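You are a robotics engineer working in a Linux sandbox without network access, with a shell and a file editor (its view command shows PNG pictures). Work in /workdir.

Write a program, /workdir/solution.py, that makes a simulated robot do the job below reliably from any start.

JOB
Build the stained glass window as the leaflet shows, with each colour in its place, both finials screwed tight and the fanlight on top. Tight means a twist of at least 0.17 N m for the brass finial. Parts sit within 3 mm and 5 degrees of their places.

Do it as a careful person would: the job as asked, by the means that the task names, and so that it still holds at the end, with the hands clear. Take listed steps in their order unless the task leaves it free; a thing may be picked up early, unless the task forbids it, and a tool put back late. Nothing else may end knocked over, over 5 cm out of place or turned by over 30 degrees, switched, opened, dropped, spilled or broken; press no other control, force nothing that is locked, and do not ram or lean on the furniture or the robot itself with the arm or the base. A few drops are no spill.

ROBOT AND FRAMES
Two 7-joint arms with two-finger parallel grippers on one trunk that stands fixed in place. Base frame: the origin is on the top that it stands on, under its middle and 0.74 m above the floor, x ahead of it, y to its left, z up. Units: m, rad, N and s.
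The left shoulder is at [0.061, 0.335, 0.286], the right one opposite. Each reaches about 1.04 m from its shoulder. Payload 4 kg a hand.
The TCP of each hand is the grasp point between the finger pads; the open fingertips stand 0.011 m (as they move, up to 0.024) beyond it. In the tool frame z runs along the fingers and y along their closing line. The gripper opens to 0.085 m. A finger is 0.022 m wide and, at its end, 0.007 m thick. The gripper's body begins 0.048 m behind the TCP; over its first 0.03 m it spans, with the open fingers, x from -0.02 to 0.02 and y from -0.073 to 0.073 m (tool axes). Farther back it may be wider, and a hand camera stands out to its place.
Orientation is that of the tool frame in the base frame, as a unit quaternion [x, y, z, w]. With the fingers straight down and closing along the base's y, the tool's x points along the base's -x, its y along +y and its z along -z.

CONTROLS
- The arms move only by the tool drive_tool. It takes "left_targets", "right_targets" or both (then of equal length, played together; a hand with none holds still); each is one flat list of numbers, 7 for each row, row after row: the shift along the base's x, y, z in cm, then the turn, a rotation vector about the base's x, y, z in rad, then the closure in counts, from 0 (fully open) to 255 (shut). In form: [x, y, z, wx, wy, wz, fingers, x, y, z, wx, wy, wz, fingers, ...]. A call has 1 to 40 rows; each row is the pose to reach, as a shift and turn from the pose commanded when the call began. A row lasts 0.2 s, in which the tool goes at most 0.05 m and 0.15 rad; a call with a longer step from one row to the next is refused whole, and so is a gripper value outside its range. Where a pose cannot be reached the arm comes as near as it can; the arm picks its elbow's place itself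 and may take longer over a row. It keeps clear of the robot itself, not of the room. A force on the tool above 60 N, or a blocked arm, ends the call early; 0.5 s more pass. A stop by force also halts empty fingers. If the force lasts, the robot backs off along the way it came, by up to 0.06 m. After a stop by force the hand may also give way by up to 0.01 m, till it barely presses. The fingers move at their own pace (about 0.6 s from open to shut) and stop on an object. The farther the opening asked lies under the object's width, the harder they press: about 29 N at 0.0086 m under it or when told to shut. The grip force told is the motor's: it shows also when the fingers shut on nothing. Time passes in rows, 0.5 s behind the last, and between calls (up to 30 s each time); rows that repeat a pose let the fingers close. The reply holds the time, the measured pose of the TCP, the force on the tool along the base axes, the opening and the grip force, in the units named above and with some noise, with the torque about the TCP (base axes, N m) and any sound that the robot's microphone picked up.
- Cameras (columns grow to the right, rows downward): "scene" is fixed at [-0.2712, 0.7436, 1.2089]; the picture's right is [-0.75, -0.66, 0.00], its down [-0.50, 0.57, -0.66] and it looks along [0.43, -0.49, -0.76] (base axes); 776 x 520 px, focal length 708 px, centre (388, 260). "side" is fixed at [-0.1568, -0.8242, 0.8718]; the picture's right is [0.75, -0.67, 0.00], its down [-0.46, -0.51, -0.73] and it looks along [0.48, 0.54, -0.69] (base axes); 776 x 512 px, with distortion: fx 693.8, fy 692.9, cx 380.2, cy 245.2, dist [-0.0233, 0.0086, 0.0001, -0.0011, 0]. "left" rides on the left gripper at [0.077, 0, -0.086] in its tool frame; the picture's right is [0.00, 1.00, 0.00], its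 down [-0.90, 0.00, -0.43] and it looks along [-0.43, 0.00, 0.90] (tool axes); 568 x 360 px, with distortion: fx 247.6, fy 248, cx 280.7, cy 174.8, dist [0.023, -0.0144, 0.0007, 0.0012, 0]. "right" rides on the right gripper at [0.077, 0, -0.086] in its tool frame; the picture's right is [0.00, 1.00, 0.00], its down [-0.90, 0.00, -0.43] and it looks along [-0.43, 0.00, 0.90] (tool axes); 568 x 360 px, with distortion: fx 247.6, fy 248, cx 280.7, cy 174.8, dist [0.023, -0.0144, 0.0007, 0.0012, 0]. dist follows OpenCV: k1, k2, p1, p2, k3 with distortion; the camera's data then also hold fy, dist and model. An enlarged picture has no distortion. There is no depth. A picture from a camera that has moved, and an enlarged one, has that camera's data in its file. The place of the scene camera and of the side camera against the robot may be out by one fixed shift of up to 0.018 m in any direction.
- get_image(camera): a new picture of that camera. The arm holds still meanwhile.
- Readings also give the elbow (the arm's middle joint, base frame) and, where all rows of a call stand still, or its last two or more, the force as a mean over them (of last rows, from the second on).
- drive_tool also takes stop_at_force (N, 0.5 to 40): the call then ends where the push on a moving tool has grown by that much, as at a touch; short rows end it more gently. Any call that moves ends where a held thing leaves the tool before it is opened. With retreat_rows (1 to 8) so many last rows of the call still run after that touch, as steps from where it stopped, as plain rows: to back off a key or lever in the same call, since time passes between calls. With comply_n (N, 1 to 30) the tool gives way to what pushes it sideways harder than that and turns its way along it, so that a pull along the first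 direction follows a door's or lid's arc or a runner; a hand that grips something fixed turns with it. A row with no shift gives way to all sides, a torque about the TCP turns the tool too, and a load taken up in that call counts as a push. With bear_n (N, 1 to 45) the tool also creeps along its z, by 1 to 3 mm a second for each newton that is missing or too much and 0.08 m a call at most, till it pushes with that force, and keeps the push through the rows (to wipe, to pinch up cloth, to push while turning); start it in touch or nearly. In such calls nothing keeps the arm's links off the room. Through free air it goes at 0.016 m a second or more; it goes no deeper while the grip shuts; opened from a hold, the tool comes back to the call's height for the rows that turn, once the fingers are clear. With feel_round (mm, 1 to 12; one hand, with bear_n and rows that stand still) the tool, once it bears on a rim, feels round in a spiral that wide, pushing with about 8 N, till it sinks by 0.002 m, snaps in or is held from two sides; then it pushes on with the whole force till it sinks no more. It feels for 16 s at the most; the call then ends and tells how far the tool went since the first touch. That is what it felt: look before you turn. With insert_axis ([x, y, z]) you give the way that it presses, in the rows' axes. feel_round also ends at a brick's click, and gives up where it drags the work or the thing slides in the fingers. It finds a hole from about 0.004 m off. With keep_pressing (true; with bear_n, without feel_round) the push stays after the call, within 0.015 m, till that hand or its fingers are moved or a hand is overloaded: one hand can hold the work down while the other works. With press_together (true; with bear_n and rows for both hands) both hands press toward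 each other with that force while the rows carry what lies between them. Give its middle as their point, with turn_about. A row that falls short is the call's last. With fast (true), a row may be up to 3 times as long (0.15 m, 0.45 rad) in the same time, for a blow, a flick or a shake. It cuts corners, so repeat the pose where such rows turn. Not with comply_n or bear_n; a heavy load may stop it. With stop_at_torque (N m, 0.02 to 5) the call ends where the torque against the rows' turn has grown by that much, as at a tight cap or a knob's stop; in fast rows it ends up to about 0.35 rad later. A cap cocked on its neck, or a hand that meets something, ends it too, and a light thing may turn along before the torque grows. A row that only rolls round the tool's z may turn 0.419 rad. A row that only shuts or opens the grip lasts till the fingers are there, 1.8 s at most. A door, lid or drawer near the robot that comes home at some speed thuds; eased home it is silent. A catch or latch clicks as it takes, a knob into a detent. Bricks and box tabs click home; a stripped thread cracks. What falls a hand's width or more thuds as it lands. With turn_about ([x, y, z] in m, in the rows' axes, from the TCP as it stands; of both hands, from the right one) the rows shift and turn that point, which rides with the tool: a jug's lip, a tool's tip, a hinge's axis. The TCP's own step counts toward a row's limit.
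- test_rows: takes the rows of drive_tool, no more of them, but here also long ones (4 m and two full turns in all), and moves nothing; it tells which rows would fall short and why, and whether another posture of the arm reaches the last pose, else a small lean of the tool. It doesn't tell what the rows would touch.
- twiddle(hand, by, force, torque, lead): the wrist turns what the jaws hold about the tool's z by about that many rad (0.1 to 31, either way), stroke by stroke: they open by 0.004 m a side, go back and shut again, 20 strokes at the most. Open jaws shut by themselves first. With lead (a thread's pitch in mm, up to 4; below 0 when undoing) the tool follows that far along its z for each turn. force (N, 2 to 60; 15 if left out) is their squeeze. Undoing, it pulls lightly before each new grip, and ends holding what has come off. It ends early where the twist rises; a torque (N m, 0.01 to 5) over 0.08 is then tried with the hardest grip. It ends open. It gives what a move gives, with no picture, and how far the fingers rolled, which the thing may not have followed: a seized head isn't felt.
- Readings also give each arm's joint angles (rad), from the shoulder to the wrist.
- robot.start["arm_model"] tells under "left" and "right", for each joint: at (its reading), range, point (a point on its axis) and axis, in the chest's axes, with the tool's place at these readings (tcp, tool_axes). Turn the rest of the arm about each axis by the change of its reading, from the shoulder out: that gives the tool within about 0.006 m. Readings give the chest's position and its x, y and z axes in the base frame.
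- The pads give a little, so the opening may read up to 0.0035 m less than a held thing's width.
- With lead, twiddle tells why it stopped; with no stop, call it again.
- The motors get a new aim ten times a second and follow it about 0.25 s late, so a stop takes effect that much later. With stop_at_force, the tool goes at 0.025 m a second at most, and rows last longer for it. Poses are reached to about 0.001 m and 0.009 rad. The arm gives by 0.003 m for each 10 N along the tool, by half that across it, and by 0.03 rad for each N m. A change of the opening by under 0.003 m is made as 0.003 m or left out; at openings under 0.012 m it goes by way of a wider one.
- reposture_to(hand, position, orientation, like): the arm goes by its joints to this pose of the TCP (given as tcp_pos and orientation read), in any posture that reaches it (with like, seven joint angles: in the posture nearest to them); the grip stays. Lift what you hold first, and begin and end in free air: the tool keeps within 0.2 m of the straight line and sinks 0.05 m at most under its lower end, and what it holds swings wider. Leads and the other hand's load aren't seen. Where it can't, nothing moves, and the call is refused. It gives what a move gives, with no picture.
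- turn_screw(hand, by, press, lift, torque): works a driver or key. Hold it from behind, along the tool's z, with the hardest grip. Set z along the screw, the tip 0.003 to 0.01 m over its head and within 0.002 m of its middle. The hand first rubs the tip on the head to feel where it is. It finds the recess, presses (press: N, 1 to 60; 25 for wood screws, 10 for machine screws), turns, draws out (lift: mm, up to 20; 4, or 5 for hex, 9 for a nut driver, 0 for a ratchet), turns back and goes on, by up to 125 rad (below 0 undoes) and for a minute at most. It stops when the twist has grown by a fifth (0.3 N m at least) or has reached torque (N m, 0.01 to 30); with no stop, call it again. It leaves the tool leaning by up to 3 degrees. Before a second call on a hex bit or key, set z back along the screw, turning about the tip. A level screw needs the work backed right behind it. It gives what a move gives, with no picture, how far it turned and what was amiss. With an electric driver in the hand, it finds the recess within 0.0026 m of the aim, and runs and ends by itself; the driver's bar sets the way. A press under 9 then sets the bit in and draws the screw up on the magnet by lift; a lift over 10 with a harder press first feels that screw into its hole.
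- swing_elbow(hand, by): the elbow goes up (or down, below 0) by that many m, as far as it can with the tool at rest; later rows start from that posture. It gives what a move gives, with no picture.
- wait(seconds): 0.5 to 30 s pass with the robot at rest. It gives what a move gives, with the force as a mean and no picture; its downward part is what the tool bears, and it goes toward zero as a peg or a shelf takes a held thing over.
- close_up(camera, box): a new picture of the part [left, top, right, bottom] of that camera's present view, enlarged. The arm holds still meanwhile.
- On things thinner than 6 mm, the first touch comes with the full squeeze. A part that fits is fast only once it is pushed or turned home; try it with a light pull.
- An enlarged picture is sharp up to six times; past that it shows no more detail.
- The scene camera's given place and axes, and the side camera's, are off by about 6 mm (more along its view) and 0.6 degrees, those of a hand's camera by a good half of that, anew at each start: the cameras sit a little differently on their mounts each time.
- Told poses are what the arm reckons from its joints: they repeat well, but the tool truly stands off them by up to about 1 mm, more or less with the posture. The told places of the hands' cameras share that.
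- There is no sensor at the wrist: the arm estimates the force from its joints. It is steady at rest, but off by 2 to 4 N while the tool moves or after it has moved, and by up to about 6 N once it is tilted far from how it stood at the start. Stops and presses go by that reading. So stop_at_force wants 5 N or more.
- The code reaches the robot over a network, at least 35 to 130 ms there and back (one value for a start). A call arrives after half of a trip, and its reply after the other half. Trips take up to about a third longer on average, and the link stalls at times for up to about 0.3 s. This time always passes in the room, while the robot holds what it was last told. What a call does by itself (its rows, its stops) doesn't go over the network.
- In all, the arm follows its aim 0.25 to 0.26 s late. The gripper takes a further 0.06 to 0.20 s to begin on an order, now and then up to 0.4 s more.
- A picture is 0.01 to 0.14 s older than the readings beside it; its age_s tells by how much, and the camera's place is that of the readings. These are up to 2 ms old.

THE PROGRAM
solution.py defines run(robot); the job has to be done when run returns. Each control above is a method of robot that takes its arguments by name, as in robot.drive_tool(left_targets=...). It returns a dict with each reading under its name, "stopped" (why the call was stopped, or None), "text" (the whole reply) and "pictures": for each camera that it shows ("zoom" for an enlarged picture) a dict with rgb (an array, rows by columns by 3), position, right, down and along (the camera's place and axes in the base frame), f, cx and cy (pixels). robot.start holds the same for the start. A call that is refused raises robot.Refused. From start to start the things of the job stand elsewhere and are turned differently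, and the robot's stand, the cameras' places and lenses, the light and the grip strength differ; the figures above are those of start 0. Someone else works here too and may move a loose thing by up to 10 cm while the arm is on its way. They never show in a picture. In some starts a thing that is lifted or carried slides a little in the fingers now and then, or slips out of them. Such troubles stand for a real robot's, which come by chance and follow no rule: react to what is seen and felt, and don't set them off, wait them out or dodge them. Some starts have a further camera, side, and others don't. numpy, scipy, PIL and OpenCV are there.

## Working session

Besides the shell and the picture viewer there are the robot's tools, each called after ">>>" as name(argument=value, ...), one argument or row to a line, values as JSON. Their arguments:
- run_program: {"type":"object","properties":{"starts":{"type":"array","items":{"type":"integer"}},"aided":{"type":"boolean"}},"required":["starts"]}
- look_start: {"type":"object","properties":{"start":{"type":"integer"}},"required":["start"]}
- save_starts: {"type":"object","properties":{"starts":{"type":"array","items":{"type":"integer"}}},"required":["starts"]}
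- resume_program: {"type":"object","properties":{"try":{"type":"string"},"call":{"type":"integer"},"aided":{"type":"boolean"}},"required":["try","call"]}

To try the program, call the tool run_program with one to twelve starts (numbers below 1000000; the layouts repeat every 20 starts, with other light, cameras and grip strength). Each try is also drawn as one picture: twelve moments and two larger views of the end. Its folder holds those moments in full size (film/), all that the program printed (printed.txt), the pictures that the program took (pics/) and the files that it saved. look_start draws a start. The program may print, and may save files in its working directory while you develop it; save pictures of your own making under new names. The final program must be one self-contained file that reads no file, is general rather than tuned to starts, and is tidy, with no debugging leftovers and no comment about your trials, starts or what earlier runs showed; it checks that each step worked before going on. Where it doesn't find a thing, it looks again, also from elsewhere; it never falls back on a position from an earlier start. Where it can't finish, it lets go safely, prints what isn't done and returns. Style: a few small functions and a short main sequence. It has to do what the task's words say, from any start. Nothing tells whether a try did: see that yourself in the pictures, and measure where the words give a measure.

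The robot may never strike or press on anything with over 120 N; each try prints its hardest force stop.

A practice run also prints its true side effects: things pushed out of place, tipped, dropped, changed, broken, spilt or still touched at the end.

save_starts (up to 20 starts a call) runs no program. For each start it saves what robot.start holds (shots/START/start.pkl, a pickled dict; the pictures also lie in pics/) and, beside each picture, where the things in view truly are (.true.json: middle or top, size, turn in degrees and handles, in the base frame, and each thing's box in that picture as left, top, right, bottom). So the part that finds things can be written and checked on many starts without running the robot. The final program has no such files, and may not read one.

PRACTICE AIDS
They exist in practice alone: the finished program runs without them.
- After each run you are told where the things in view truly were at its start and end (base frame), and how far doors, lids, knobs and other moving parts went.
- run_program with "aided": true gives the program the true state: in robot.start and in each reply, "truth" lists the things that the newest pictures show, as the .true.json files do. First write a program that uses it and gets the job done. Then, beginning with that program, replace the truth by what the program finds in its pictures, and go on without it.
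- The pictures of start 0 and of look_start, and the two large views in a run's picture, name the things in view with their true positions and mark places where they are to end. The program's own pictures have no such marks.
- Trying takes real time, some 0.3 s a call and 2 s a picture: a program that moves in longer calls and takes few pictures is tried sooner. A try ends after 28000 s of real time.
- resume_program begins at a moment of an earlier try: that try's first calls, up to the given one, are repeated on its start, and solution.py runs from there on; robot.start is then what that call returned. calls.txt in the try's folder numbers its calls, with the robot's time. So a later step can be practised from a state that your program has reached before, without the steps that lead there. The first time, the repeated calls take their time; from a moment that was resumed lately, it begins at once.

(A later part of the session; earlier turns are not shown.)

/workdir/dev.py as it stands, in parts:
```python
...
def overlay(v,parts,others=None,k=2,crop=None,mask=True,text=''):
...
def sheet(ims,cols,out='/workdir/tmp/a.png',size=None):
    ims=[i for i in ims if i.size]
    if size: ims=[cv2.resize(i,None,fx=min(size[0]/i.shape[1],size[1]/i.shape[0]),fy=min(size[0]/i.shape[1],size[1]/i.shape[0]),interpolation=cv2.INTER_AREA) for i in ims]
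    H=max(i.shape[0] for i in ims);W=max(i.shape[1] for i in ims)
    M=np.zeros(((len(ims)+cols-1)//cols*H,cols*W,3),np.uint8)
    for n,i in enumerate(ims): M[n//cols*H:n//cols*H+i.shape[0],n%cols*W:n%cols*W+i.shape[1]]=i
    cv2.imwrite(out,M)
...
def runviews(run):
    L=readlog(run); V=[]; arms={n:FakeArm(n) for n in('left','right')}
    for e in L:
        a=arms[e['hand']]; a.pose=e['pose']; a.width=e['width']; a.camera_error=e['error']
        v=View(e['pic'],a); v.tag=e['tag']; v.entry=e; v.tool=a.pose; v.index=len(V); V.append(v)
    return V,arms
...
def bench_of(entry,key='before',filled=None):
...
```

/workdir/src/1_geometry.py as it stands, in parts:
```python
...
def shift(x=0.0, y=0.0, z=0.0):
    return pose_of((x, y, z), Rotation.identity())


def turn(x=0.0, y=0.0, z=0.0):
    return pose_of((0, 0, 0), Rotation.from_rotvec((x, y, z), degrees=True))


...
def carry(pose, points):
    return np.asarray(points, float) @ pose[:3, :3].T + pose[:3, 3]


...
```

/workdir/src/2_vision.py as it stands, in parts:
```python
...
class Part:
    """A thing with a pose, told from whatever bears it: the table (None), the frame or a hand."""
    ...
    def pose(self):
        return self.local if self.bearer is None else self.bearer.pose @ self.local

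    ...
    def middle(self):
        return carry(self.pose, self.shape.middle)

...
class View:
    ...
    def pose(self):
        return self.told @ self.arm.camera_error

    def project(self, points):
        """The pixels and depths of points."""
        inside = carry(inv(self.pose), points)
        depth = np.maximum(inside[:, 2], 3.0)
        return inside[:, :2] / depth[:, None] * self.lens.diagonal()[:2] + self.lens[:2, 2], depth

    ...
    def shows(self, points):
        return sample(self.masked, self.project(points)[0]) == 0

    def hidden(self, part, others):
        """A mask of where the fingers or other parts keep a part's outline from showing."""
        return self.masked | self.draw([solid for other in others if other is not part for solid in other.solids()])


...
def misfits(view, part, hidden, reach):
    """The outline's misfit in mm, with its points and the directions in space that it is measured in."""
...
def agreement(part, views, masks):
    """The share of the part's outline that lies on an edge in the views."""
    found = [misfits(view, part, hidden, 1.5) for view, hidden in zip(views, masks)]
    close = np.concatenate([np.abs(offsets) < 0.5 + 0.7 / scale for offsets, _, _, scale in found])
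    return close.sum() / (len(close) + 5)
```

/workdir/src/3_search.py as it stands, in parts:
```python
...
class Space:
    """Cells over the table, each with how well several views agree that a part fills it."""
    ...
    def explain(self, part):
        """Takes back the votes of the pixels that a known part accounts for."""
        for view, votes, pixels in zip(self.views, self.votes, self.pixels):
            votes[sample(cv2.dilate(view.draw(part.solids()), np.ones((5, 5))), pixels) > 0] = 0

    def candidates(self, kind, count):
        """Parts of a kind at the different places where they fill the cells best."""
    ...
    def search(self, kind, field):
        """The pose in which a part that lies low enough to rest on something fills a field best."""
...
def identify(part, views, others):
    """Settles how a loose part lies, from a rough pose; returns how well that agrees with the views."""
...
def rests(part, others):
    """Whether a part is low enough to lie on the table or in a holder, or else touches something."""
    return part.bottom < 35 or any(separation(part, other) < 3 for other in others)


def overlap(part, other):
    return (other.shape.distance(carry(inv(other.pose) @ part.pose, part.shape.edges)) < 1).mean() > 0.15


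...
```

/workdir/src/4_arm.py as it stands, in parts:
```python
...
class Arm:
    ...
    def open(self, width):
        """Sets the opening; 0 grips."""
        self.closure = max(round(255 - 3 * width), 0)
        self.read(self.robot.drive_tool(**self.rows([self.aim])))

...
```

```bash
cd /workdir && cat src/3_search.py; cat see.py dev.py
```

```text
# ---------------------------------------------------------------- finding parts

CELL, GRID_LOW, GRID_SIZE = 4.0, np.array([70.0, -640.0, -2.0]), np.array([168, 300, 58])
LYING = {"bar": [turn(x=90), turn(y=90)], "pane": [turn(y=90)], "fanlight": [turn(y=90)],
         "rail": [turn(y=90)], "finial": [turn(x=90)]}
# Hues are the logarithms of red over green and of green over blue, less those of the table top.
HUES = {"red": (0.95, -0.1), "yellow": (0.15, 0.45), "green": (-0.45, 0.3), "blue": (0.05, -0.9),
        "wood": (0.35, 0.0), "holder": (-0.27, -0.28), "shade": (0.03, 0.04)}


def colours(view):
    """Per pixel, against the table top: by how much it is darker, and its hue."""
    spots = np.mgrid[150:560:15, -540:440:15, 0:1].reshape(3, -1).T
    spots = view.project(spots[view.shows(spots)])[0]
    logs = np.log(view.rgb + np.float32(4))
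    hues = logs[..., :2] - logs[..., 1:]
    return np.percentile(sample(logs[..., 2], spots), 60) - logs[..., 2], hues - np.percentile(sample(hues, spots), 80, axis=0)


def tones(view):
    """Per pixel: whether it is as dark as a part, whether it is brass, and how much it counts."""
    darkness, hues = colours(view)
    dark = np.clip((darkness - 0.5) / 0.25, 0, 1)
    shadow = dark * ((norm(hues - HUES["holder"], axis=2) < 0.25) | (norm(hues - HUES["shade"], axis=2) < 0.11))
    dark = cv2.dilate(dark - shadow, np.ones((3, 3)))
    brass = np.clip(np.minimum(hues[..., 1] - 0.1, hues[..., 1] - hues[..., 0]) / 0.14, 0, 1)
    return np.uint8(np.dstack([dark, brass, np.maximum(1 - 0.6 * shadow, dark)]) * 255) * (1 - view.masked[..., None])


def level_of(view, image, level):
    """An image of a view, laid on one level of the grid."""
    cells = shift(*GRID_LOW) @ [[0, CELL, 0], [CELL, 0, 0], [0, 0, CELL * level], [0, 0, 1]]
    return np.float32(cv2.warpPerspective(image, view.lens @ inv(view.pose)[:3] @ cells, tuple(GRID_SIZE[1::-1]),
                                          flags=cv2.INTER_LINEAR | cv2.WARP_INVERSE_MAP))


def filling(votes):
    """From summed tones, how surely cells are filled by something dark, and by brass."""
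    dark, brass, counted = np.moveaxis(votes, -1, 0) / 255
    return np.exp(0.5 * (dark - counted)) * np.clip(dark / 3, 0, 1) ** 2, (brass / np.maximum(counted, 3)) ** 2


class Space:
    """Cells over the table, each with how well several views agree that a part fills it."""

    def __init__(self, views):
        self.views, self.random = views, np.random.default_rng(0)
        images = [tones(view) for view in views]
        ground = sum(level_of(view, image, 0.5) for view, image in zip(views, images))
        bright = ground[..., 0] < 0.4 * ground[..., 2]
        xs, ys = (np.flatnonzero(bright.mean(1 - k) > 0.3)[[0, -1]] * CELL + GRID_LOW[k] for k in (0, 1))
        self.table = box(xs, ys, (0,))
        images = [image * view.draw([self.table])[..., None] for view, image in zip(views, images)]
        levels = (sum(level_of(view, image, level) for view, image in zip(views, images)) for level in range(GRID_SIZE[2]))
        self.cells = np.argwhere(np.dstack([np.maximum(*filling(votes)) > 0.1 for votes in levels])[1:-1, 1:-1, 1:-1]) + 1
        self.points = self.cells * CELL + GRID_LOW
        self.pixels = [np.int16(np.rint(view.project(self.points)[0].clip(-9, 9999))) for view in views]
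        self.votes = np.array([sample(image, pixels) for image, pixels in zip(images, self.pixels)])

    def explain(self, part):
        """Takes back the votes of the pixels that a known part accounts for."""
        for view, votes, pixels in zip(self.views, self.votes, self.pixels):
            votes[sample(cv2.dilate(view.draw(part.solids()), np.ones((5, 5))), pixels) > 0] = 0

    def candidates(self, kind, count):
        """Parts of a kind at the different places where they fill the cells best."""
        field = np.zeros(GRID_SIZE, np.float32)
        field[tuple(self.cells.T)] = filling(self.votes.sum(0, dtype=np.float32))[kind == "finial"]
        for _ in range(count):
            if (field > 0.3).any():
                part = Part(kind, self.search(kind, field))
                field[tuple(self.cells[part.shape.distance(carry(inv(part.pose), self.points)) < 4].T)] = 0
                yield part

    def search(self, kind, field):
        """The pose in which a part that lies low enough to rest on something fills a field best."""
        shape, random, loose, count = SHAPES[kind], self.random, kind in LYING, 8000
        points = random.uniform(shape.corners.min(0) - 10, shape.corners.max(0) + 10, (count, 3))
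        distance = shape.distance(points)
        body, shell = points[distance < -1][:80] - shape.middle, points[(distance > 5) & (distance < 10)][:80] - shape.middle
        rests = Rotation.from_matrix([pose[:3, :3] for pose in [np.eye(4)] + LYING.get(kind, [])])
        turns = Rotation.from_rotvec(random.normal(0, 0.6, (count, 3)) * (random.random((count, 1)) < 0.3 * loose)) \
            * Rotation.from_euler("z", random.uniform(0, 2 * np.pi, count)) * rests[random.integers(len(rests), size=count)]
        middles = random.choice(np.argwhere(field > 0.3), count) * CELL + GRID_LOW - turns.apply(random.choice(body, count))
        for spread in (12, 9, 6, 4, 3, 2, 1.5, 1, 0):
            if not loose:
                middles[:, 2] = shape.middle[2]
            spots = np.float32(np.r_[body, shell] / CELL) @ np.float32(turns.inv().as_matrix())
            spots += (middles - GRID_LOW)[:, None] / CELL + 0.5
            index = np.int16(spots).clip(0, np.int16(GRID_SIZE - 1))
            filled = field[index[..., 0], index[..., 1], index[..., 2]]
            scores = filled[:, :len(body)].mean(1) - 0.8 * filled[:, len(body):].mean(1)
            scores -= np.clip((index[:, :len(body), 2].min(1) * CELL - 42) / 100, 0, 0.3)
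            best = np.repeat(np.argsort(-scores)[:15 + int(12 * spread)], 12)
            noise = random.normal(0, spread / 2, (len(best), 6)) * (np.arange(len(best)) % 12 > 0)[:, None]
            middles = middles[best] + noise[:, :3]
            turns = Rotation.from_rotvec(noise[:, 3:] * (loose, loose, 1) / shape.radius) * turns[best]
        return pose_of(middles[0], turns[0]) @ shift(*-shape.middle)


def about_middle(part, turns):
    return [part.pose @ shift(*part.shape.middle) @ change @ shift(*-part.shape.middle) for change in turns]


def twins(part, step=90):
    """The poses in which a part is just as it is now; those of a round one in steps of so many degrees."""
    flips = (0, 90, 180, 270) if part.kind == "pane" else (0,)
    spins = range(0, 360, step if part.kind == "finial" else 180)
    return about_middle(part, [turn(x=flip) @ turn(z=spin) for flip in flips for spin in spins])


def straighten(part):
    """Of its twin poses, gives a part the most upright one that has its x axis level and ahead, above the table."""
    pose = max(twins(part, 5), key=lambda pose: pose[2, 2] - abs(pose[2, 0]) + 0.3 * pose[0, 0] * (pose[2, 2] > 0.7))
    if part.kind == "fanlight" and part.bearer is None and pose[2, 2] > 0.9:      # it stands on its straight edge
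        pose = pose @ shift(z=FOOT) @ turn(x=-np.degrees(np.arctan2(pose[2, 1], pose[2, 2]))) @ shift(z=-FOOT)
    part.put(shift(z=max(-Part(part.kind, pose).bottom, 0)) @ pose, part.bearer)


def guesses(part):
    """Poses of a part that look much alike from afar."""
    if part.kind == "finial":
        lying = [turn(z=yaw) @ turn(x=90) for yaw in range(0, 360, 30)]
        return [part.pose] + [shift(*part.middle) @ pose @ shift(*-part.shape.middle) for pose in [np.eye(4)] + lying]
    if part.kind == "rail":
        level = np.degrees(np.arctan2(part.pose[2, 0], part.pose[2, 2]))
        return about_middle(part, [turn(y=level + roll) for roll in (0, 30, -30, 90, -90)])
    if part.kind == "bar":
        poses = about_middle(part, [turn(x=end) @ turn(z=roll) for end in (0, 180) for roll in (0, 45, 90)])
        return [pose for pose in poses if pose[2, 2] > -0.7]
    return [part.pose @ turn(y=lean) for lean in ((0, 8, -8) if part.kind == "fanlight" else (0,))]


def best_fit(part, poses, views, others, slack, rounds=1, **options):
    """Fits a part from each of several poses and keeps the best outcome; returns how well it agrees."""
    results = []
    for _ in range(rounds):
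        for pose in poses:
            part.put(pose, part.bearer)
            results.append((fit(part, views, others, slack, **options) + min(part.bottom + 2, 0) / 30, part.pose))
        results.sort(key=lambda result: -result[0])
        poses = [pose for _, pose in results[:3]]
    part.put(poses[0], part.bearer)
    return results[0][0]


def slid_along(part, views, others):
    """The pose in which a part agrees best with the views when it is shifted along itself."""
    length, masks = np.eye(3)[np.ptp(part.shape.corners, axis=0).argmax()], [view.hidden(part, others) for view in views]
    slid = [part.pose @ shift(*way * length) for way in np.arange(-0.6, 0.6, 2 / part.shape.radius) * part.shape.radius]
    return max([part.pose] + slid, key=lambda pose: agreement(Part(part.kind, pose), views, masks))


def grooves(pose, views, masks):
    """From -1 to 1, how well the views show dark lines where a bar in this pose has its grooves."""
    dark = []
    for (view, hidden), face in itertools.product(zip(views, masks), (pose, pose @ turn(z=180))):
        left, middle, right = (view.project(carry(face, [(x, 9, z) for z in range(40, 170, 4)]))[0] for x in (-6.3, 0, 6.3))
        shown = (sample(hidden, middle) == 0) & (norm(left - right, axis=1) > 6) & (carry(inv(face), view.pose[:3, 3])[1] > 9)
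        red = view.rgb[..., 0]
        dark += list((sample(red, middle) < 0.88 * np.minimum(sample(red, left), sample(red, right)))[shown])
    return (2 * sum(dark) - len(dark)) / (len(dark) + 20)


def identify(part, views, others):
    """Settles how a loose part lies, from a rough pose; returns how well that agrees with the views."""
    views = [view for view in views if view.shows(carry(part.pose, part.shape.edges)).mean() > 0.3]
    slack, quality = (5, 5, 5, 10, 10, 0.01 if part.kind == "finial" else 10), 0.0
    for _ in range(3 * (len(views) > 1)):
        before = quality
        straighten(part)
        poses = [shift(z=max(-Part(part.kind, pose).bottom, 0)) @ pose for pose in guesses(part)]
        poses += [shift(z=-drop) @ part.pose for drop in (8, 16) if part.bearer]
        quality = best_fit(part, poses, views, others, slack, rounds=1 + (part.kind == "finial"))
        if quality > 0.3:
            best_fit(part, [shift(z=z) @ slid for slid in [slid_along(part, views, others)] for z in (0, 5, -5)], views, others, slack)
            quality = best_fit(part, [slid_along(part, views, others)], views, others, slack, reach=3)
        if not max(0.3, before + 0.02) < quality < 0.75:
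            break
    if part.kind == "bar":
        masks = [view.hidden(part, others) for view in views]
        part.put(max(about_middle(part, (turn(), turn(z=90))), key=lambda pose: grooves(pose, views, masks)), part.bearer)
    straighten(part)
    return quality + 0.15 * (part.kind == "finial")      # the gleam of brass blots out some of its outline


def rests(part, others):
    """Whether a part is low enough to lie on the table or in a holder, or else touches something."""
    return part.bottom < 35 or any(separation(part, other) < 3 for other in others)


def overlap(part, other):
    return (other.shape.distance(carry(inv(other.pose) @ part.pose, part.shape.edges)) < 1).mean() > 0.15


def find_parts(views, known, wanted):
    """Finds so many loose parts of each kind as are wanted, the clearest first."""
    space, found = Space(views), []
    for part in known:
        space.explain(part)
    for needed in (0.7, 0.6, 0.55, 0.5):
        for kind in ("bar", "rail", "fanlight", "pane", "finial"):
            missing = wanted[kind] - sum(part.kind == kind for part in found)
            rated = [(identify(part, views, known + found), part) for part in space.candidates(kind, missing and missing + 2)]
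            for quality, part in sorted(rated, key=lambda entry: -entry[0]):
                if missing and quality > needed and rests(part, known) and not any(overlap(part, other) for other in known + found):
                    missing -= 1
                    found.append(part)
                    space.explain(part)
    for part in found:
        identify(part, views, known + found)
    return found


def glass_colour(pane, views, others):
    """The colour of a pane, from the views in which its face shows."""
    face = carry(pane.pose, np.mgrid[0:1, -13:14:2, 18:40:2].reshape(3, -1).T)
    votes = np.zeros(len(HUES))
    for view in views:
        eye = view.pose[:3, 3]
        facing = abs(np.cos(np.radians(angle(pane.middle - eye, pane.pose[:3, 0]))))
        if facing > 0.25 and view.shows(face).any():
            nearer = [part for part in others if part.kind in LYING and norm(part.middle - eye) < norm(pane.middle - eye) - 10]
            pixels = view.project(face)[0]
            hues = sample(colours(view)[1], pixels)[sample(view.hidden(pane, nearer), pixels) == 0]
            votes += facing * np.bincount(norm(hues[:, None] - list(HUES.values()), axis=2).argmin(1), minlength=len(HUES))
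    return list(HUES)[votes[:4].argmax()] if votes[:4].max() > 5 else None
# see.py RUN idx... [k=2] [cols=2] [kind=rail]
import sys
from dev import *
opt=dict(a.split('=') for a in sys.argv[2:] if '=' in a)
V,A=runviews(sys.argv[1]); ims=[]
for a in sys.argv[2:]:
    if '=' in a: continue
    v=V[int(a)]; w=next((u for u in V[int(a):] if 'after' in u.entry),v)
    P=scene_of(w if opt.get('when','after')=='after' else v,opt.get('when','after'))
    P=[p for p in P if p.kind!='leaflet']
    crop=None
    if 'kind' in opt:
        c=[p for p in P if p.kind==opt['kind']]; crop=min(c,key=lambda p:norm(p.middle-v.tool[:3,3]))
    ims.append(overlay(v,P if opt.get('draw','1')=='1' else [],k=float(opt.get('k',1.5)),crop=crop,text=f'{a} {v.tag} {v.arm.name}'))
sheet(ims,int(opt.get('cols',2)))
# offline helpers
import pickle,glob,numpy as np,cv2,types
np.set_printoptions(precision=2,suppress=True,linewidth=200)
src=''.join(open(f).read() for f in sorted(glob.glob('/workdir/src/*.py')))
exec(compile(src,'sol','exec'))
class FakeArm:
    def __init__(s,name): s.name=name; s.camera_error=np.eye(4)
def oldviews(run,arms=None):
    arms=arms or {n:FakeArm(n) for n in('left','right')}; V=[]
    for e in pickle.load(open(f'/workdir/runs/{run}/log.pkl','rb')):
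        if e.get('hand') not in arms or 'pic' not in e: V.append(None); continue
        a=arms[e['hand']]
        if 'pose' in e: a.pose=e['pose']; a.width=e['width']
        else: a.pose=pose_of(e['p']*1000,Rotation.from_matrix(e['R'])); a.width=e['w']*1000
        v=View(e['pic'],a); v.tag=e['tag']; v.entry=e; v.tool=a.pose; V.append(v)
    return V,arms
def overlay(v,parts,others=None,k=2,crop=None,mask=True,text=''):
    im=(255*(np.clip(v.rgb[:,:,::-1],0,255)/255.)**0.7).astype(np.uint8)
    im=cv2.resize(im,None,fx=k,fy=k,interpolation=cv2.INTER_CUBIC)
    if mask:
        cs,_=cv2.findContours(cv2.resize(v.masked,None,fx=k,fy=k,interpolation=cv2.INTER_NEAREST),cv2.RETR_LIST,cv2.CHAIN_APPROX_SIMPLE); cv2.drawContours(im,cs,-1,(255,128,0),1)
    for p in parts:
        off,pts,_,sc=misfits(v,p,v.hidden(p,parts if others is None else others),1.5)
        if not len(pts): continue
        for (x,y),o,s in zip(v.project(pts)[0],off,sc):
            cv2.circle(im,(int(((x+.5)*k-.5)*8),int(((y+.5)*k-.5)*8)),8,(0,255,0) if abs(o)<.5+.7/s else (255,0,255),-1,cv2.LINE_AA,3)
    if crop is not None:
        c=(v.project(carry(crop.pose,crop.shape.corners))[0]+.5)*k; lo=np.maximum(c.min(0)-20,0).astype(int); hi=np.maximum(c.max(0)+20,lo+5).astype(int)
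        im=im[lo[1]:hi[1],lo[0]:hi[0]].copy()
    if text and im.size: cv2.putText(im,text,(4,14),0,.5,(0,255,255),1)
    return im
def sheet(ims,cols,out='/workdir/tmp/a.png',size=None):
    ims=[i for i in ims if i.size]
    if size: ims=[cv2.resize(i,None,fx=min(size[0]/i.shape[1],size[1]/i.shape[0]),fy=min(size[0]/i.shape[1],size[1]/i.shape[0]),interpolation=cv2.INTER_AREA) for i in ims]
    H=max(i.shape[0] for i in ims);W=max(i.shape[1] for i in ims)
    M=np.zeros(((len(ims)+cols-1)//cols*H,cols*W,3),np.uint8)
    for n,i in enumerate(ims): M[n//cols*H:n//cols*H+i.shape[0],n%cols*W:n%cols*W+i.shape[1]]=i
    cv2.imwrite(out,M)
def six(T): return np.r_[T[:3,3],Rotation.from_matrix(T[:3,:3]).as_rotvec(degrees=True)]
def load(run):
    V,A=oldviews(run); P,E=pickle.load(open(f'/workdir/runs/{run}/found.pkl','rb'))
    for n in A: A[n].camera_error=E[n]
    return [v for v in V if v],A,[Part(k,p) for k,p in P]
def readlog(run):
    f=open(sorted(glob.glob(f'/workdir/runs/{run}/log.pk?')+glob.glob(f'/workdir/runs/{run}_*/log.pk?'))[0],'rb'); L=[]
    if f.name.endswith('pkl'): return pickle.load(f)
    while True:
        try: L.append(pickle.load(f))
        except Exception: return L
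def runviews(run):
    L=readlog(run); V=[]; arms={n:FakeArm(n) for n in('left','right')}
    for e in L:
        a=arms[e['hand']]; a.pose=e['pose']; a.width=e['width']; a.camera_error=e['error']
        v=View(e['pic'],a); v.tag=e['tag']; v.entry=e; v.tool=a.pose; v.index=len(V); V.append(v)
    return V,arms
def scene_of(v,key='after'):
    s=v.entry.get(key) or v.entry['before']
    return [Part(k,p,None,c) for k,p,c,b,l in s]
def load2(run):
    V,A=runviews(run); P,E=pickle.load(open(glob.glob(f'/workdir/runs/{run}*')[0]+'/found.pkl','rb'))
    for n in A: A[n].camera_error=E[n]
    return V,A,[Part(k,p) for k,p in P]
class FakeRobot:
    class Refused(Exception): pass
    start={f'{n}_{k}':v for n in('left','right') for k,v in dict(tcp_pos=[.3,.62*(1 if n=='left' else -1),.43],orientation=[1,0,0,0],grip_width=.085,elbow=[0,0,.7],**{'joint angles':[0]*7}).items()}
    def test_rows(s,**k): return dict(text='every row is in reach')
def bench_of(entry,key='before',filled=None):
    b=Bench(FakeRobot()); S=entry[key]
    b.frame.local=S[0][1]; b.leaflet=Part('leaflet',S[1][1])
    for k,p,c,bearer,l in S[2:]:
        if bearer=='frame': b.built.append(Part(k,l,b.frame,c))
        else: b.loose.append(Part(k,p,None,c))
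    for a in b.arms:
        a.rest=hand_pose((300,620*a.side,430),180); a.pose=a.aim=a.rest; a.park=lambda:True
        if a.name==entry['hand']: a.pose=a.aim=entry['pose']; a.width=entry['width']
    return b
```

```bash
cd /workdir && W=210 ./pr 029_start60 'unreachable\|posture\|force on the tool' | sed -n '/#5[0-9][0-9] /,/#70[0-9]/p' | head -70; ./py see.py 029_start60 100 101 102 103 104 105 k=1.2 cols=2
```

```text
#503 t=636    in [0.03 0.15 0.07]
#509 t=640    frame q 0.81 moved [ 0.06  0.18 -0.   -0.03] pic 91
#509 t=640    filled q 0.67 
#509 t=640 ==== place green pane [-30.25  80.  ]
#522 t=650 inspected green pane q 0.87 moved [ 0.5 -0.3  0. ] turned 1 1 up [0.02 0.   1.  ]  pics 92 94
#536 t=663 inspected green pane q 0.86 moved [-0.3 -0.2  0.1] turned 1 1 up [0.03 0.   1.  ]  pics 92 97
#537 t=663 pick right green pane [ 329. -420.   32.] build approach [-0. -0. -1.] cam [ 0.  1. -0.] goal [391.  -2.  80.]
#543 t=671 picked w=6.0 off plan [ 0.    0.07 -0.54]
#548 t=675    frame q 0.72 moved [ 0.03 -0.13  0.03  0.01] pic 98
#548 t=675    held q 0.85 moved [ 0.09 -0.18  0.79 -0.04 -0.09  0.03] 
#548 t=675    lean [ 0.16 -1.47]
#552 t=684    in [ 0.3  -0.19  0.3 ]
#558 t=689    frame q 0.77 moved [ 0.03 -0.11  0.02  0.03] pic 99
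#558 t=689    filled q 0.72 
#558 t=689 ==== place green pane [30.25 80.  ]
#575 t=706 inspected green pane q 0.81 moved [1.6 0.1 0.8] turned 1 1 up [-0.01  0.    1.  ]  pics 100 102
#576 t=706 pick right green pane [ 255. -419.   33.] build approach [-0.    0.26 -0.97] cam [ 0.   -0.97 -0.26] goal [392.  58. 115.]
#582 t=714 picked w=6.0 off plan [ 0.    0.3  -0.44]
#588 t=720    frame q 0.87 moved [-0.54 -0.03 -0.02 -0.09] pic 103
#588 t=720    held q 0.76 moved [  0.14   0.13 -11.96   0.01  -0.04   0.01] 
#588 t=720    lean [0.36 0.82]
#623 t=752    NOT IN [ -0.51  -0.84 129.91]
#626 t=754    frame q 0.9 moved [-0.39 -0.01 -0.01 -0.05] pic 104
#626 t=754    held q 0.49 moved [-0.22  0.03  0.1   0.    0.1   0.04] 
#626 t=754    lean [0.38 0.37]
#661 t=786    NOT IN [ -0.58  -0.92 129.52]
#664 t=788    frame q 0.91 moved [ 0.1  -0.01 -0.01 -0.02] pic 105
#664 t=788    held q 0.45 moved [-0.03 -0.02 -0.   -0.01  0.02 -0.02] 
#664 t=788    lean [0.26 0.33]
#699 t=821    NOT IN [ -0.45  -0.95 128.93]
the green pane does not go in
#701 t=823 set down green pane [ 255.44 -419.52    7.82   -0.13    0.06    0.17]
```

View /workdir/tmp/a.png

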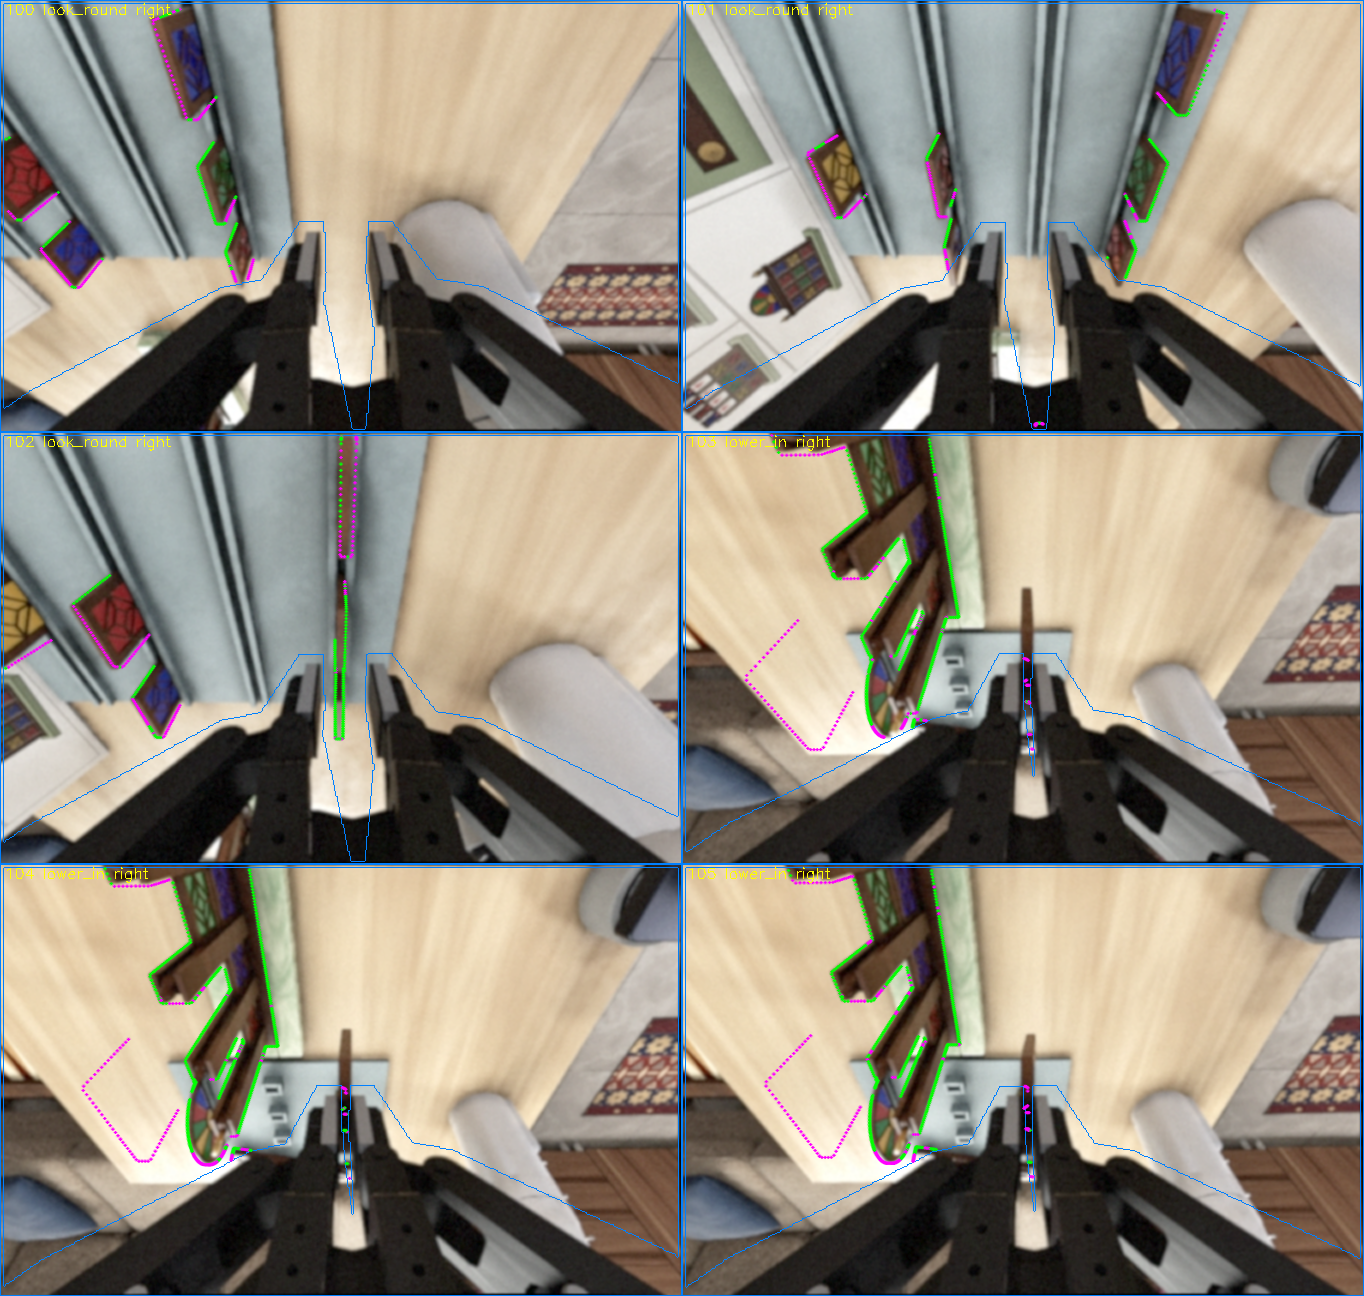

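```bash
cd /workdir && ./sm '02[0-9]' 0 | grep -o ' s-\?[0-9]* pa[0-9X]*' | sort | uniq -c | sort -k2,2V | awk '{printf "%s:%s%s  ", $1,$2,$3}'; echo; ./sm '02[0-9]' 0 | grep -o ' pa[0-9X]*' | sort | uniq -c; cat > tmp/t60.py <<'E'
from dev import *
V,A=runviews('029_start60')
views=V[106:124]
for v in views: v.arm.camera_error=v.entry['error']
b=bench_of(views[-1].entry,'after')
known=[b.frame,b.leaflet,*b.built,*b.loose]
print([ (str(p),p.middle.round()) for p in b.loose])
sp=Space(views)
for p in known: sp.explain(p)
c=list(sp.candidates('pane',3))
for p in c:
    print(p.middle.round(),p.pose[:3,0],end=' -> ')
    q=identify(p,views,known); print(round(q,2),p.middle.round(),p.pose[:3,0],rests(p,known),[str(o) for o in known if overlap(p,o)])
t=Part('pane',shift(282,-401,16)@turn(z=3)@turn(y=90)@shift(z=-25))
q=identify(t,views,known); print(round(q,2),t.middle.round(1),t.pose[:3,0],rests(t,known),[str(o) for o in known if overlap(t,o)])
ims=[overlay(v,[t],known,k=4,crop=t,text=str(v.index)) for v in views if v.shows(carry(t.pose,t.shape.edges)).mean()>.3]
sheet(ims,4)
E
./py tmp/t60.py
```

```text
5:s4pa  4:s5pa  8:s6pa  3:s7pa  1:s8pa  1:s11paX  1:s12paX  1:s13pa  1:s14pa  2:s16pa  1:s17pa  2:s21pa  
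    540  pa
      5  pa1
      4  pa3
      6  paX
[('fanlight', array([495., 310.,  52.])), ('red pane', array([ 254., -340.,   33.])), ('finial', array([290., 275.,  25.])), ('finial', array([284., 327.,  21.])), ('rail', array([355., 456.,  22.])), ('blue pane', array([ 405., -340.,   32.])), ('blue pane', array([ 253., -501.,   32.])), ('red pane', array([ 403., -421.,   31.])), ('green pane', array([ 255., -420.,   55.])), ('yellow pane', array([ 478., -419.,   31.]))]
[ 279. -398.    6.] [-0.05  0.15 -0.99] -> 0.32 [ 281. -400.    8.] [ 0.11  0.08 -0.99] True []
[ 279. -400.   19.] [-0.06  0.08 -1.  ] -> 0.29 [ 276. -401.   18.] [-0.03 -0.04 -1.  ] True []
[ 268. -389.   52.] [-0.98 -0.17  0.13] -> 0.23 [ 265. -391.   54.] [ 0.97  0.11 -0.2 ] True []
0.39 [ 282.3 -400.8   16.7] [-0.29 -0.02 -0.96] True []
```

View /workdir/tmp/a.png

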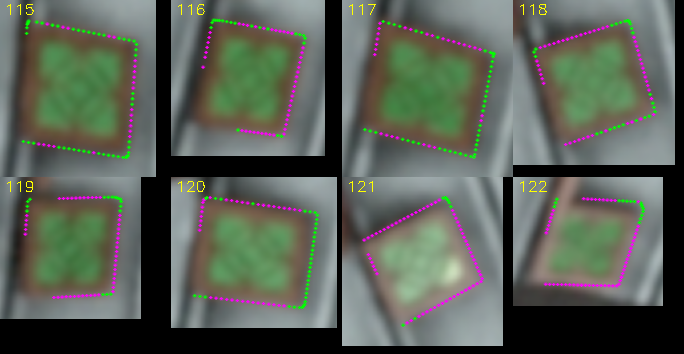

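```bash
cd /workdir && ls runs/029_start60 runs/029_start60/film | head -40; sed -n '586,626p' runs/029_start60/calls.txt | cut -c1-220; ./sm '02[0-9]' 0 | grep 'paX' | cut -c1-260
```

```text
runs/029_start60:
calls.txt
film
film.png
log.pks
pics
printed.txt
solution.py

runs/029_start60/film:
00_0s.png
01_46s.png
02_85s.png
03_176s.png
04_252s.png
05_373s.png
06_513s.png
07_706s.png
08_929s.png
09_1164s.png
10_1394s.png
11_1623s.png
586 718.5 s drive_tool
587 719.9 s drive_tool
588 719.9 s get_image
589 721.9 s drive_tool
590 722.6 s drive_tool
591 723.7 s drive_tool
592 724.4 s drive_tool
593 725.2 s drive_tool
594 726.3 s drive_tool
595 727.0 s drive_tool
596 727.8 s drive_tool
597 728.8 s drive_tool
598 729.7 s drive_tool
599 731.2 s drive_tool
600 732.3 s drive_tool
601 733.1 s drive_tool
602 733.8 s drive_tool
603 735.2 s drive_tool
604 736.0 s drive_tool
605 736.7 s drive_tool
606 737.8 s drive_tool
607 738.5 s drive_tool
608 739.3 s drive_tool
609 740.4 s drive_tool
610 741.1 s drive_tool
611 742.0 s drive_tool
612 743.0 s drive_tool
613 743.7 s drive_tool
614 744.5 s drive_tool
615 745.6 s drive_tool
616 746.3 s drive_tool
617 747.1 s drive_tool
618 748.1 s drive_tool
619 748.9 s drive_tool
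620 749.7 s drive_tool
621 750.8 s drive_tool
622 751.5 s drive_tool
623 752.4 s drive_tool
624 752.5 s test_rows
625 753.7 s drive_tool
626 753.7 s get_image
021_start9 t=2088 snd0.2 ba snd0.58 ba snd0.45 ba pa pa pa pa pa s16 pa pa pa pa pa s11 paX paX paX ! pa pa ra fi:set down fi:set down fi ! ! fi:set down fi:set down s4 fi snd0.06 fa3 BUILT real 3213 MB 259 cpu 460
029_start60 t=1623 ! snd0.18 ba snd1.86 ba ba:hand over snd0.6 ba pa s6 pa pa s17 pa s13 pa pa s12 paX paX paX ! ! ! ! ! ! ! ! ! ! ! ! real 2175 MB 251 cpu 437
```

```bash
cd /workdir && cat > tmp/slides.py <<'E'
import glob,re
for d in sorted(glob.glob('/workdir/runs/0[12]*')):
    try: L=[l.rstrip() for l in open(d+'/printed.txt') if l.strip()]
    except: continue
    pick=None; held=None
    for l in L:
        m=re.match(r'#(\d+) t=(\d+) +(.*)',l)
        if not m: continue
        c,s=int(m[1]),m[3]
        if s.startswith('pick '): pick=s if 'pane' in s else None; held=None
        if pick and s.startswith('held q') and held is None: held=(c,s)
        if pick and held and (s.startswith('in ') or s.startswith('NOT IN')):
            v=[float(x) for x in re.search(r'\[(.*?)\]',held[1])[1].split()]
            ap=re.search(r'approach \[(.*?)\] cam \[(.*?)\]',pick)
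            if abs(v[2])>3.5 or c-held[0]>5: print(d.split('/')[-1],pick.split()[1],'appr',' '.join(ap[1].split()),'| cam',' '.join(ap[2].split()),'|',re.sub(' +',' ',held[1])[:70],'| calls',c-held[0],re.sub(' +',' ',s))
            pick=None
E
python3 tmp/slides.py | cut -c1-220
```

```text
015_start1 right appr -0. 0. -1. | cam 0. -1. -0. | held q 0.88 moved [ 0.19 1.65 -3.97 1.15 0.05 0.14] true-est [-0.3 -1. | calls 4 in [-0.31 -0.55 -0.39]
015_start1 right appr -0. -0.01 -1. | cam -0.01 -1. 0.01 | held q 0.88 moved [ 0.08 3.05 -6.85 2.42 0.09 0.1 ] true-est [ 0.08 -1 | calls 4 in [-0.48 0.75 -0.41]
015_start1 right appr -0. -0.02 -1. | cam -0.01 -1. 0.02 | held q 0.88 moved [ 0.32 3.1 -7.13 2.38 0.02 0.17] true-est [-0.03 -1. | calls 4 in [-0.35 0.25 -0.08]
020_start7 right appr -0.01 0.53 -0.85 | cam -0.01 0.85 0.53 | held q 0.69 moved [ 0.15 0.69 -8.3 -0.11 0.04 -0.07] | calls 4 in [ 0.16 0.88 40.07]
021_start0 right appr -0. -0. -1. | cam -0.01 -1. 0. | held q 0.9 moved [ 0.38 0.06 -21.48 -0.05 -0.13 0.13] | calls 4 in [ 0.22 1.47 39.63]
021_start11 right appr 0. 0. -1. | cam -0. -1. -0. | held q 0.91 moved [-0.29 0.25 -5.88 0.03 0.06 -0.09] | calls 4 in [ 0.68 0.09 40.17]
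021_start11 right appr -0. 0. -1. | cam 0.01 -1. -0. | held q 0.88 moved [-0.02 0.06 -6.83 -0.05 0. -0. ] | calls 4 in [ 1.02 -0.19 50.15]
021_start3 right appr 0. -0. -1. | cam 0. -1. 0. | held q 0.91 moved [ 0.37 0.29 -5.39 0.05 -0.03 0.15] | calls 4 in [ 0.27 0.6 50.02]
021_start3 right appr -0. 0.26 -0.97 | cam 0. -0.97 -0.26 | held q 0.89 moved [ 0.38 0.3 -5.75 0.06 -0.08 0.14] | calls 3 in [ 2.29 -1.15 79.68]
021_start9 right appr -0. -0.01 -1. | cam -0.01 -1. 0.01 | held q 0.9 moved [-0.35 0.49 -3.71 0.16 0.05 -0.13] | calls 4 in [ 0.34 -0.69 49.39]
021_start9 right appr -0. -0. -1. | cam 0. 1. -0. | held q 0.84 moved [ 0.41 0.12 -16.02 0.09 -0.09 -0.14] | calls 4 in [0.38 0.46 5.82]
021_start9 right appr -0. 0.5 -0.87 | cam 0. -0.87 -0.5 | held q 0.78 moved [ -0.24 0.16 -11.03 0.03 0.05 -0.06] | calls 23 NOT IN [ 0.18 -1.19 80.54]
023_start7 right appr -0. 0.49 -0.87 | cam 0.01 -0.87 -0.49 | held q 0.6 moved [-0.25 0. 0.36 -0. 0.1 -0.08] | calls 7 in [-0.27 0.78 48.64]
024_start29 right appr -0. 0. -1. | cam 0. -1. -0. | held q 0.9 moved [ 0.05 0.33 -4.05 0.07 -0.02 0.01] | calls 4 in [ 0.8 -0.77 0.11]
024_start29 right appr 0. 0.01 -1. | cam -0.01 -1. -0.01 | held q 0.9 moved [ 0.12 -0.01 -6.48 -0.07 -0.04 0.04] | calls 4 in [ 0.62 -1.17 -0.71]
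025_start30 right appr -0. 0. -1. | cam 0.01 -1. -0. | held q 0.9 moved [-0.15 0.19 -4.04 0.02 0.03 -0.06] | calls 4 in [ 0.36 0.58 39.54]
025_start30 right appr -0. 0.26 -0.97 | cam 0. -0.97 -0.26 | held q 0.84 moved [-0.15 0.1 -3.55 0.02 0.03 -0.05] | calls 4 in [ 0.24 -0.25 35.15]
025_start30 right appr -0. 0. -1. | cam 0.01 -1. -0. | held q 0.9 moved [-0.15 0.3 -5.58 0.06 0.02 -0.05] | calls 4 in [0.09 0.27 3.11]
025_start32 right appr -0. 0.01 -1. | cam 0. -1. -0.01 | held q 0.81 moved [ -0.19 0.29 -15.82 0.05 0.06 -0.07] | calls 4 in [ -0.27 -0.87 105.71]
025_start32 right appr -0. -0. -1. | cam 0.01 1. -0. | held q 0.9 moved [ 0.19 0.11 -4.86 0.11 -0.05 -0.06] | calls 4 in [-0.55 0.66 1.23]
025_start32 right appr 0. 0.01 -1. | cam -0. -1. -0.01 | held q 0.91 moved [-0.22 0.89 -6.39 0.25 -0.01 -0.09] | calls 4 in [1.07 0.41 0.21]
025_start32 right appr 0. 0.5 -0.86 | cam -0. -0.86 -0.5 | held q 0.79 moved [-0.21 0.07 -5. 0.03 0.04 -0.08] | calls 4 in [-0.76 0.04 0.19]
025_start37 right appr 0. -0. -1. | cam 0. -1. 0. | held q 0.9 moved [ 0.05 0.6 -5.61 0.14 -0.01 0.04] | calls 4 in [-0.22 0.67 49.85]
026_start0 right appr 0. 0. -1. | cam -0. -1. -0. | held q 0.89 moved [ 0.1 0.53 -0.53 0.15 -0.03 0.04] | calls 13 in [-0.32 -0.36 49.79]
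026_start0 right appr 0. -0. -1. | cam -0. 1. -0. | held q 0.89 moved [-0.24 0.03 -0.08 0.07 0.06 0.08] | calls 11 in [-0.48 -3.23 41.54]
026_start38 right appr 0. 0. -1. | cam -0. -1. -0. | held q 0.88 moved [ 0.03 -0.12 -0.83 -0.07 -0.05 -0.04] | calls 13 in [ 1.66 -1.91 50.5 ]
026_start38 right appr 0. -0. -1. | cam 0.01 -1. 0. | held q 0.85 moved [ 0.05 0.09 -0.67 0.01 -0.06 -0.04] | calls 11 in [-0.98 -2.05 62.43]
027_start41 right appr 0. -0.01 -1. | cam 0. -1. 0.01 | held q 0.88 moved [ -0.02 -0.09 -14.08 -0.09 -0. -0.01] | calls 4 in [-0.26 -0.18 50.81]
027_start41 right appr -0. 0. -1. | cam 0. -1. -0. | held q 0.91 moved [ 0.08 0.26 -6.22 0.05 -0.01 0.03] | calls 4 in [-0.76 -0.31 0.12]
027_start41 right appr -0. -0.01 -1. | cam -0.01 -1. 0.01 | held q 0.88 moved [ 0.08 0.07 -21.09 -0.06 0.02 0.04] | calls 4 in [-0.26 0.31 1.11]
027_start51 right appr -0. -0. -1. | cam -0.01 -1. 0. | held q 0.91 moved [-0.76 0.27 -7.19 0.14 0.09 -0.3 ] | calls 4 in [-0.12 -0. 5.41]
027_start51 right appr -0. -0. -1. | cam -0.01 -1. 0. | held q 0.9 moved [-0.44 0.58 -4.23 0.16 0.06 -0.16] | calls 4 in [-0.4 0.2 -0.05]
027_start56 right appr -0.01 0.09 -1. | cam 0.08 -0.99 -0.09 | held q 0.78 moved [ 1.34 0.12 -4.45 0.08 -0.29 0.49] | calls 4 in [0.71 1.76 0.7 ]
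027_start56 right appr 0. -0. -1. | cam 0.03 -1. 0. | held q 0.78 moved [ 1.19 0.17 -3.83 0.1 -0.24 0.46] | calls 4 in [-0.49 -0.07 -0.38]
028_start41 right appr 0. -0.01 -1. | cam 0. -1. 0.01 | held q 0.9 moved [ 0.11 0.5 -3.76 0.15 -0.01 0.02] | calls 4 in [-0.13 0.02 -0.15]
028_start42 right appr -0. 0. -1. | cam 0. -1. -0. | held q 0.88 moved [ 0.13 0.37 -4.24 0.07 -0.03 0.02] | calls 4 in [ 0.01 0.4 -0.78]
028_start44 right appr 0. 0.01 -1. | cam -0. -1. -0.01 | held q 0.9 moved [ 0.32 -0.01 -7.07 -0.05 -0.02 0.05] | calls 4 in [ 0.2 -1.14 -0.15]
028_start56 right appr -0. 0.01 -1. | cam 0.04 -1. -0.01 | held q 0.9 moved [ 0.42 0.34 -3.86 0.07 -0.04 0.06] | calls 4 in [-0.62 0.14 54.89]
028_start56 right appr -0.01 0.5 -0.86 | cam 0.02 -0.86 -0.5 | held q 0.79 moved [ 0.28 0.1 -4.78 0.03 -0.04 0.04] | calls 4 in [0.19 1.02 1.2 ]
029_start60 right appr -0. 0.01 -1. | cam -0. 1. 0.01 | held q 0.86 moved [ 0.26 -0.39 -6.41 -0.08 -0.04 -0.04] | calls 4 in [ 0.13 0.68 40.2 ]
029_start60 right appr -0. 0.01 -1. | cam 0. -1. -0.01 | held q 0.89 moved [ 0.23 -0.07 -17.25 -0.09 0.01 0.03] | calls 4 in [-0.28 0.33 49.74]
029_start60 right appr 0. -0. -1. | cam 0. -1. 0. | held q 0.91 moved [ 0.19 0.22 -12.8 0.03 0.02 0.03] | calls 4 in [0.03 0.15 0.07]
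029_start60 right appr -0. 0.26 -0.97 | cam 0. -0.97 -0.26 | held q 0.76 moved [ 0.14 0.13 -11.96 0.01 -0.04 0.01] | calls 35 NOT IN [ -0.51 -0.84 129.91]
```

```bash
cd /workdir && cat > tmp/t60.py <<'E'
from dev import *
V,A=runviews('029_start60')
views=V[106:124]
for v in views: v.arm.camera_error=v.entry['error']
b=bench_of(views[-1].entry,'after')
known=[b.frame,b.leaflet,*b.built,*[p for p in b.loose if p.colour!='green']]
t=Part('pane',shift(282,-401,16)@turn(z=3)@turn(y=104)@shift(z=-25))
print(agreement(t,views,[v.hidden(t,known) for v in views]))
ims=[]
for v in views:
    if v.shows(carry(t.pose,t.shape.edges)).mean()<.3: continue
    c=v.project(t.middle[None])[0][0].astype(int); s=np.s_[max(c[1]-26,0):c[1]+26,max(c[0]-26,0):c[0]+26]
    off,pts,_,sc=misfits(v,t,v.hidden(t,known),4)
    print(v.index,len(off),np.isnan(off).mean().round(2),np.nanpercentile(off,[10,30,50,70,90]).round(1),sc.mean().round(2))
    a=cv2.resize(v.rgb[s][...,::-1],None,fx=6,fy=6,interpolation=cv2.INTER_CUBIC); a=np.uint8(255*(a/255)**.7)
    tt=cv2.resize(np.uint8(np.clip(128+300*v.tint[s],0,255)),None,fx=6,fy=6,interpolation=cv2.INTER_CUBIC); tt=np.dstack([tt]*3)
    for im in (a,tt):
        for (x,y) in v.project(pts)[0]: cv2.circle(im,(int((x-s[1].start+.5)*6),int((y-s[0].start+.5)*6)),1,(0,255,0),-1)
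    ims+=[a,tt]
sheet(ims[:12],4)
E
./py tmp/t60.py
```

```text
0.3698060941828255
115 91 0.31 [-1.5 -0.1  0.5  1.1  4.5] 0.54
116 92 0.65 [-0.9 -0.   0.4  0.9  1.6] 0.52
117 92 0.32 [-0.9 -0.1  0.5  1.   3.7] 0.53
118 92 0.58 [-1.1 -0.3  1.   1.5  2.2] 0.49
119 86 0.66 [-1.2 -0.7 -0.3 -0.   1.4] 0.49
120 92 0.43 [-0.6 -0.1  0.3  0.9  3.8] 0.49
121 86 0.78 [-1.6  0.   0.8  1.1  2.4] 0.47
122 86 0.64 [-1.1 -0.2  0.   0.9  3.3] 0.45
```

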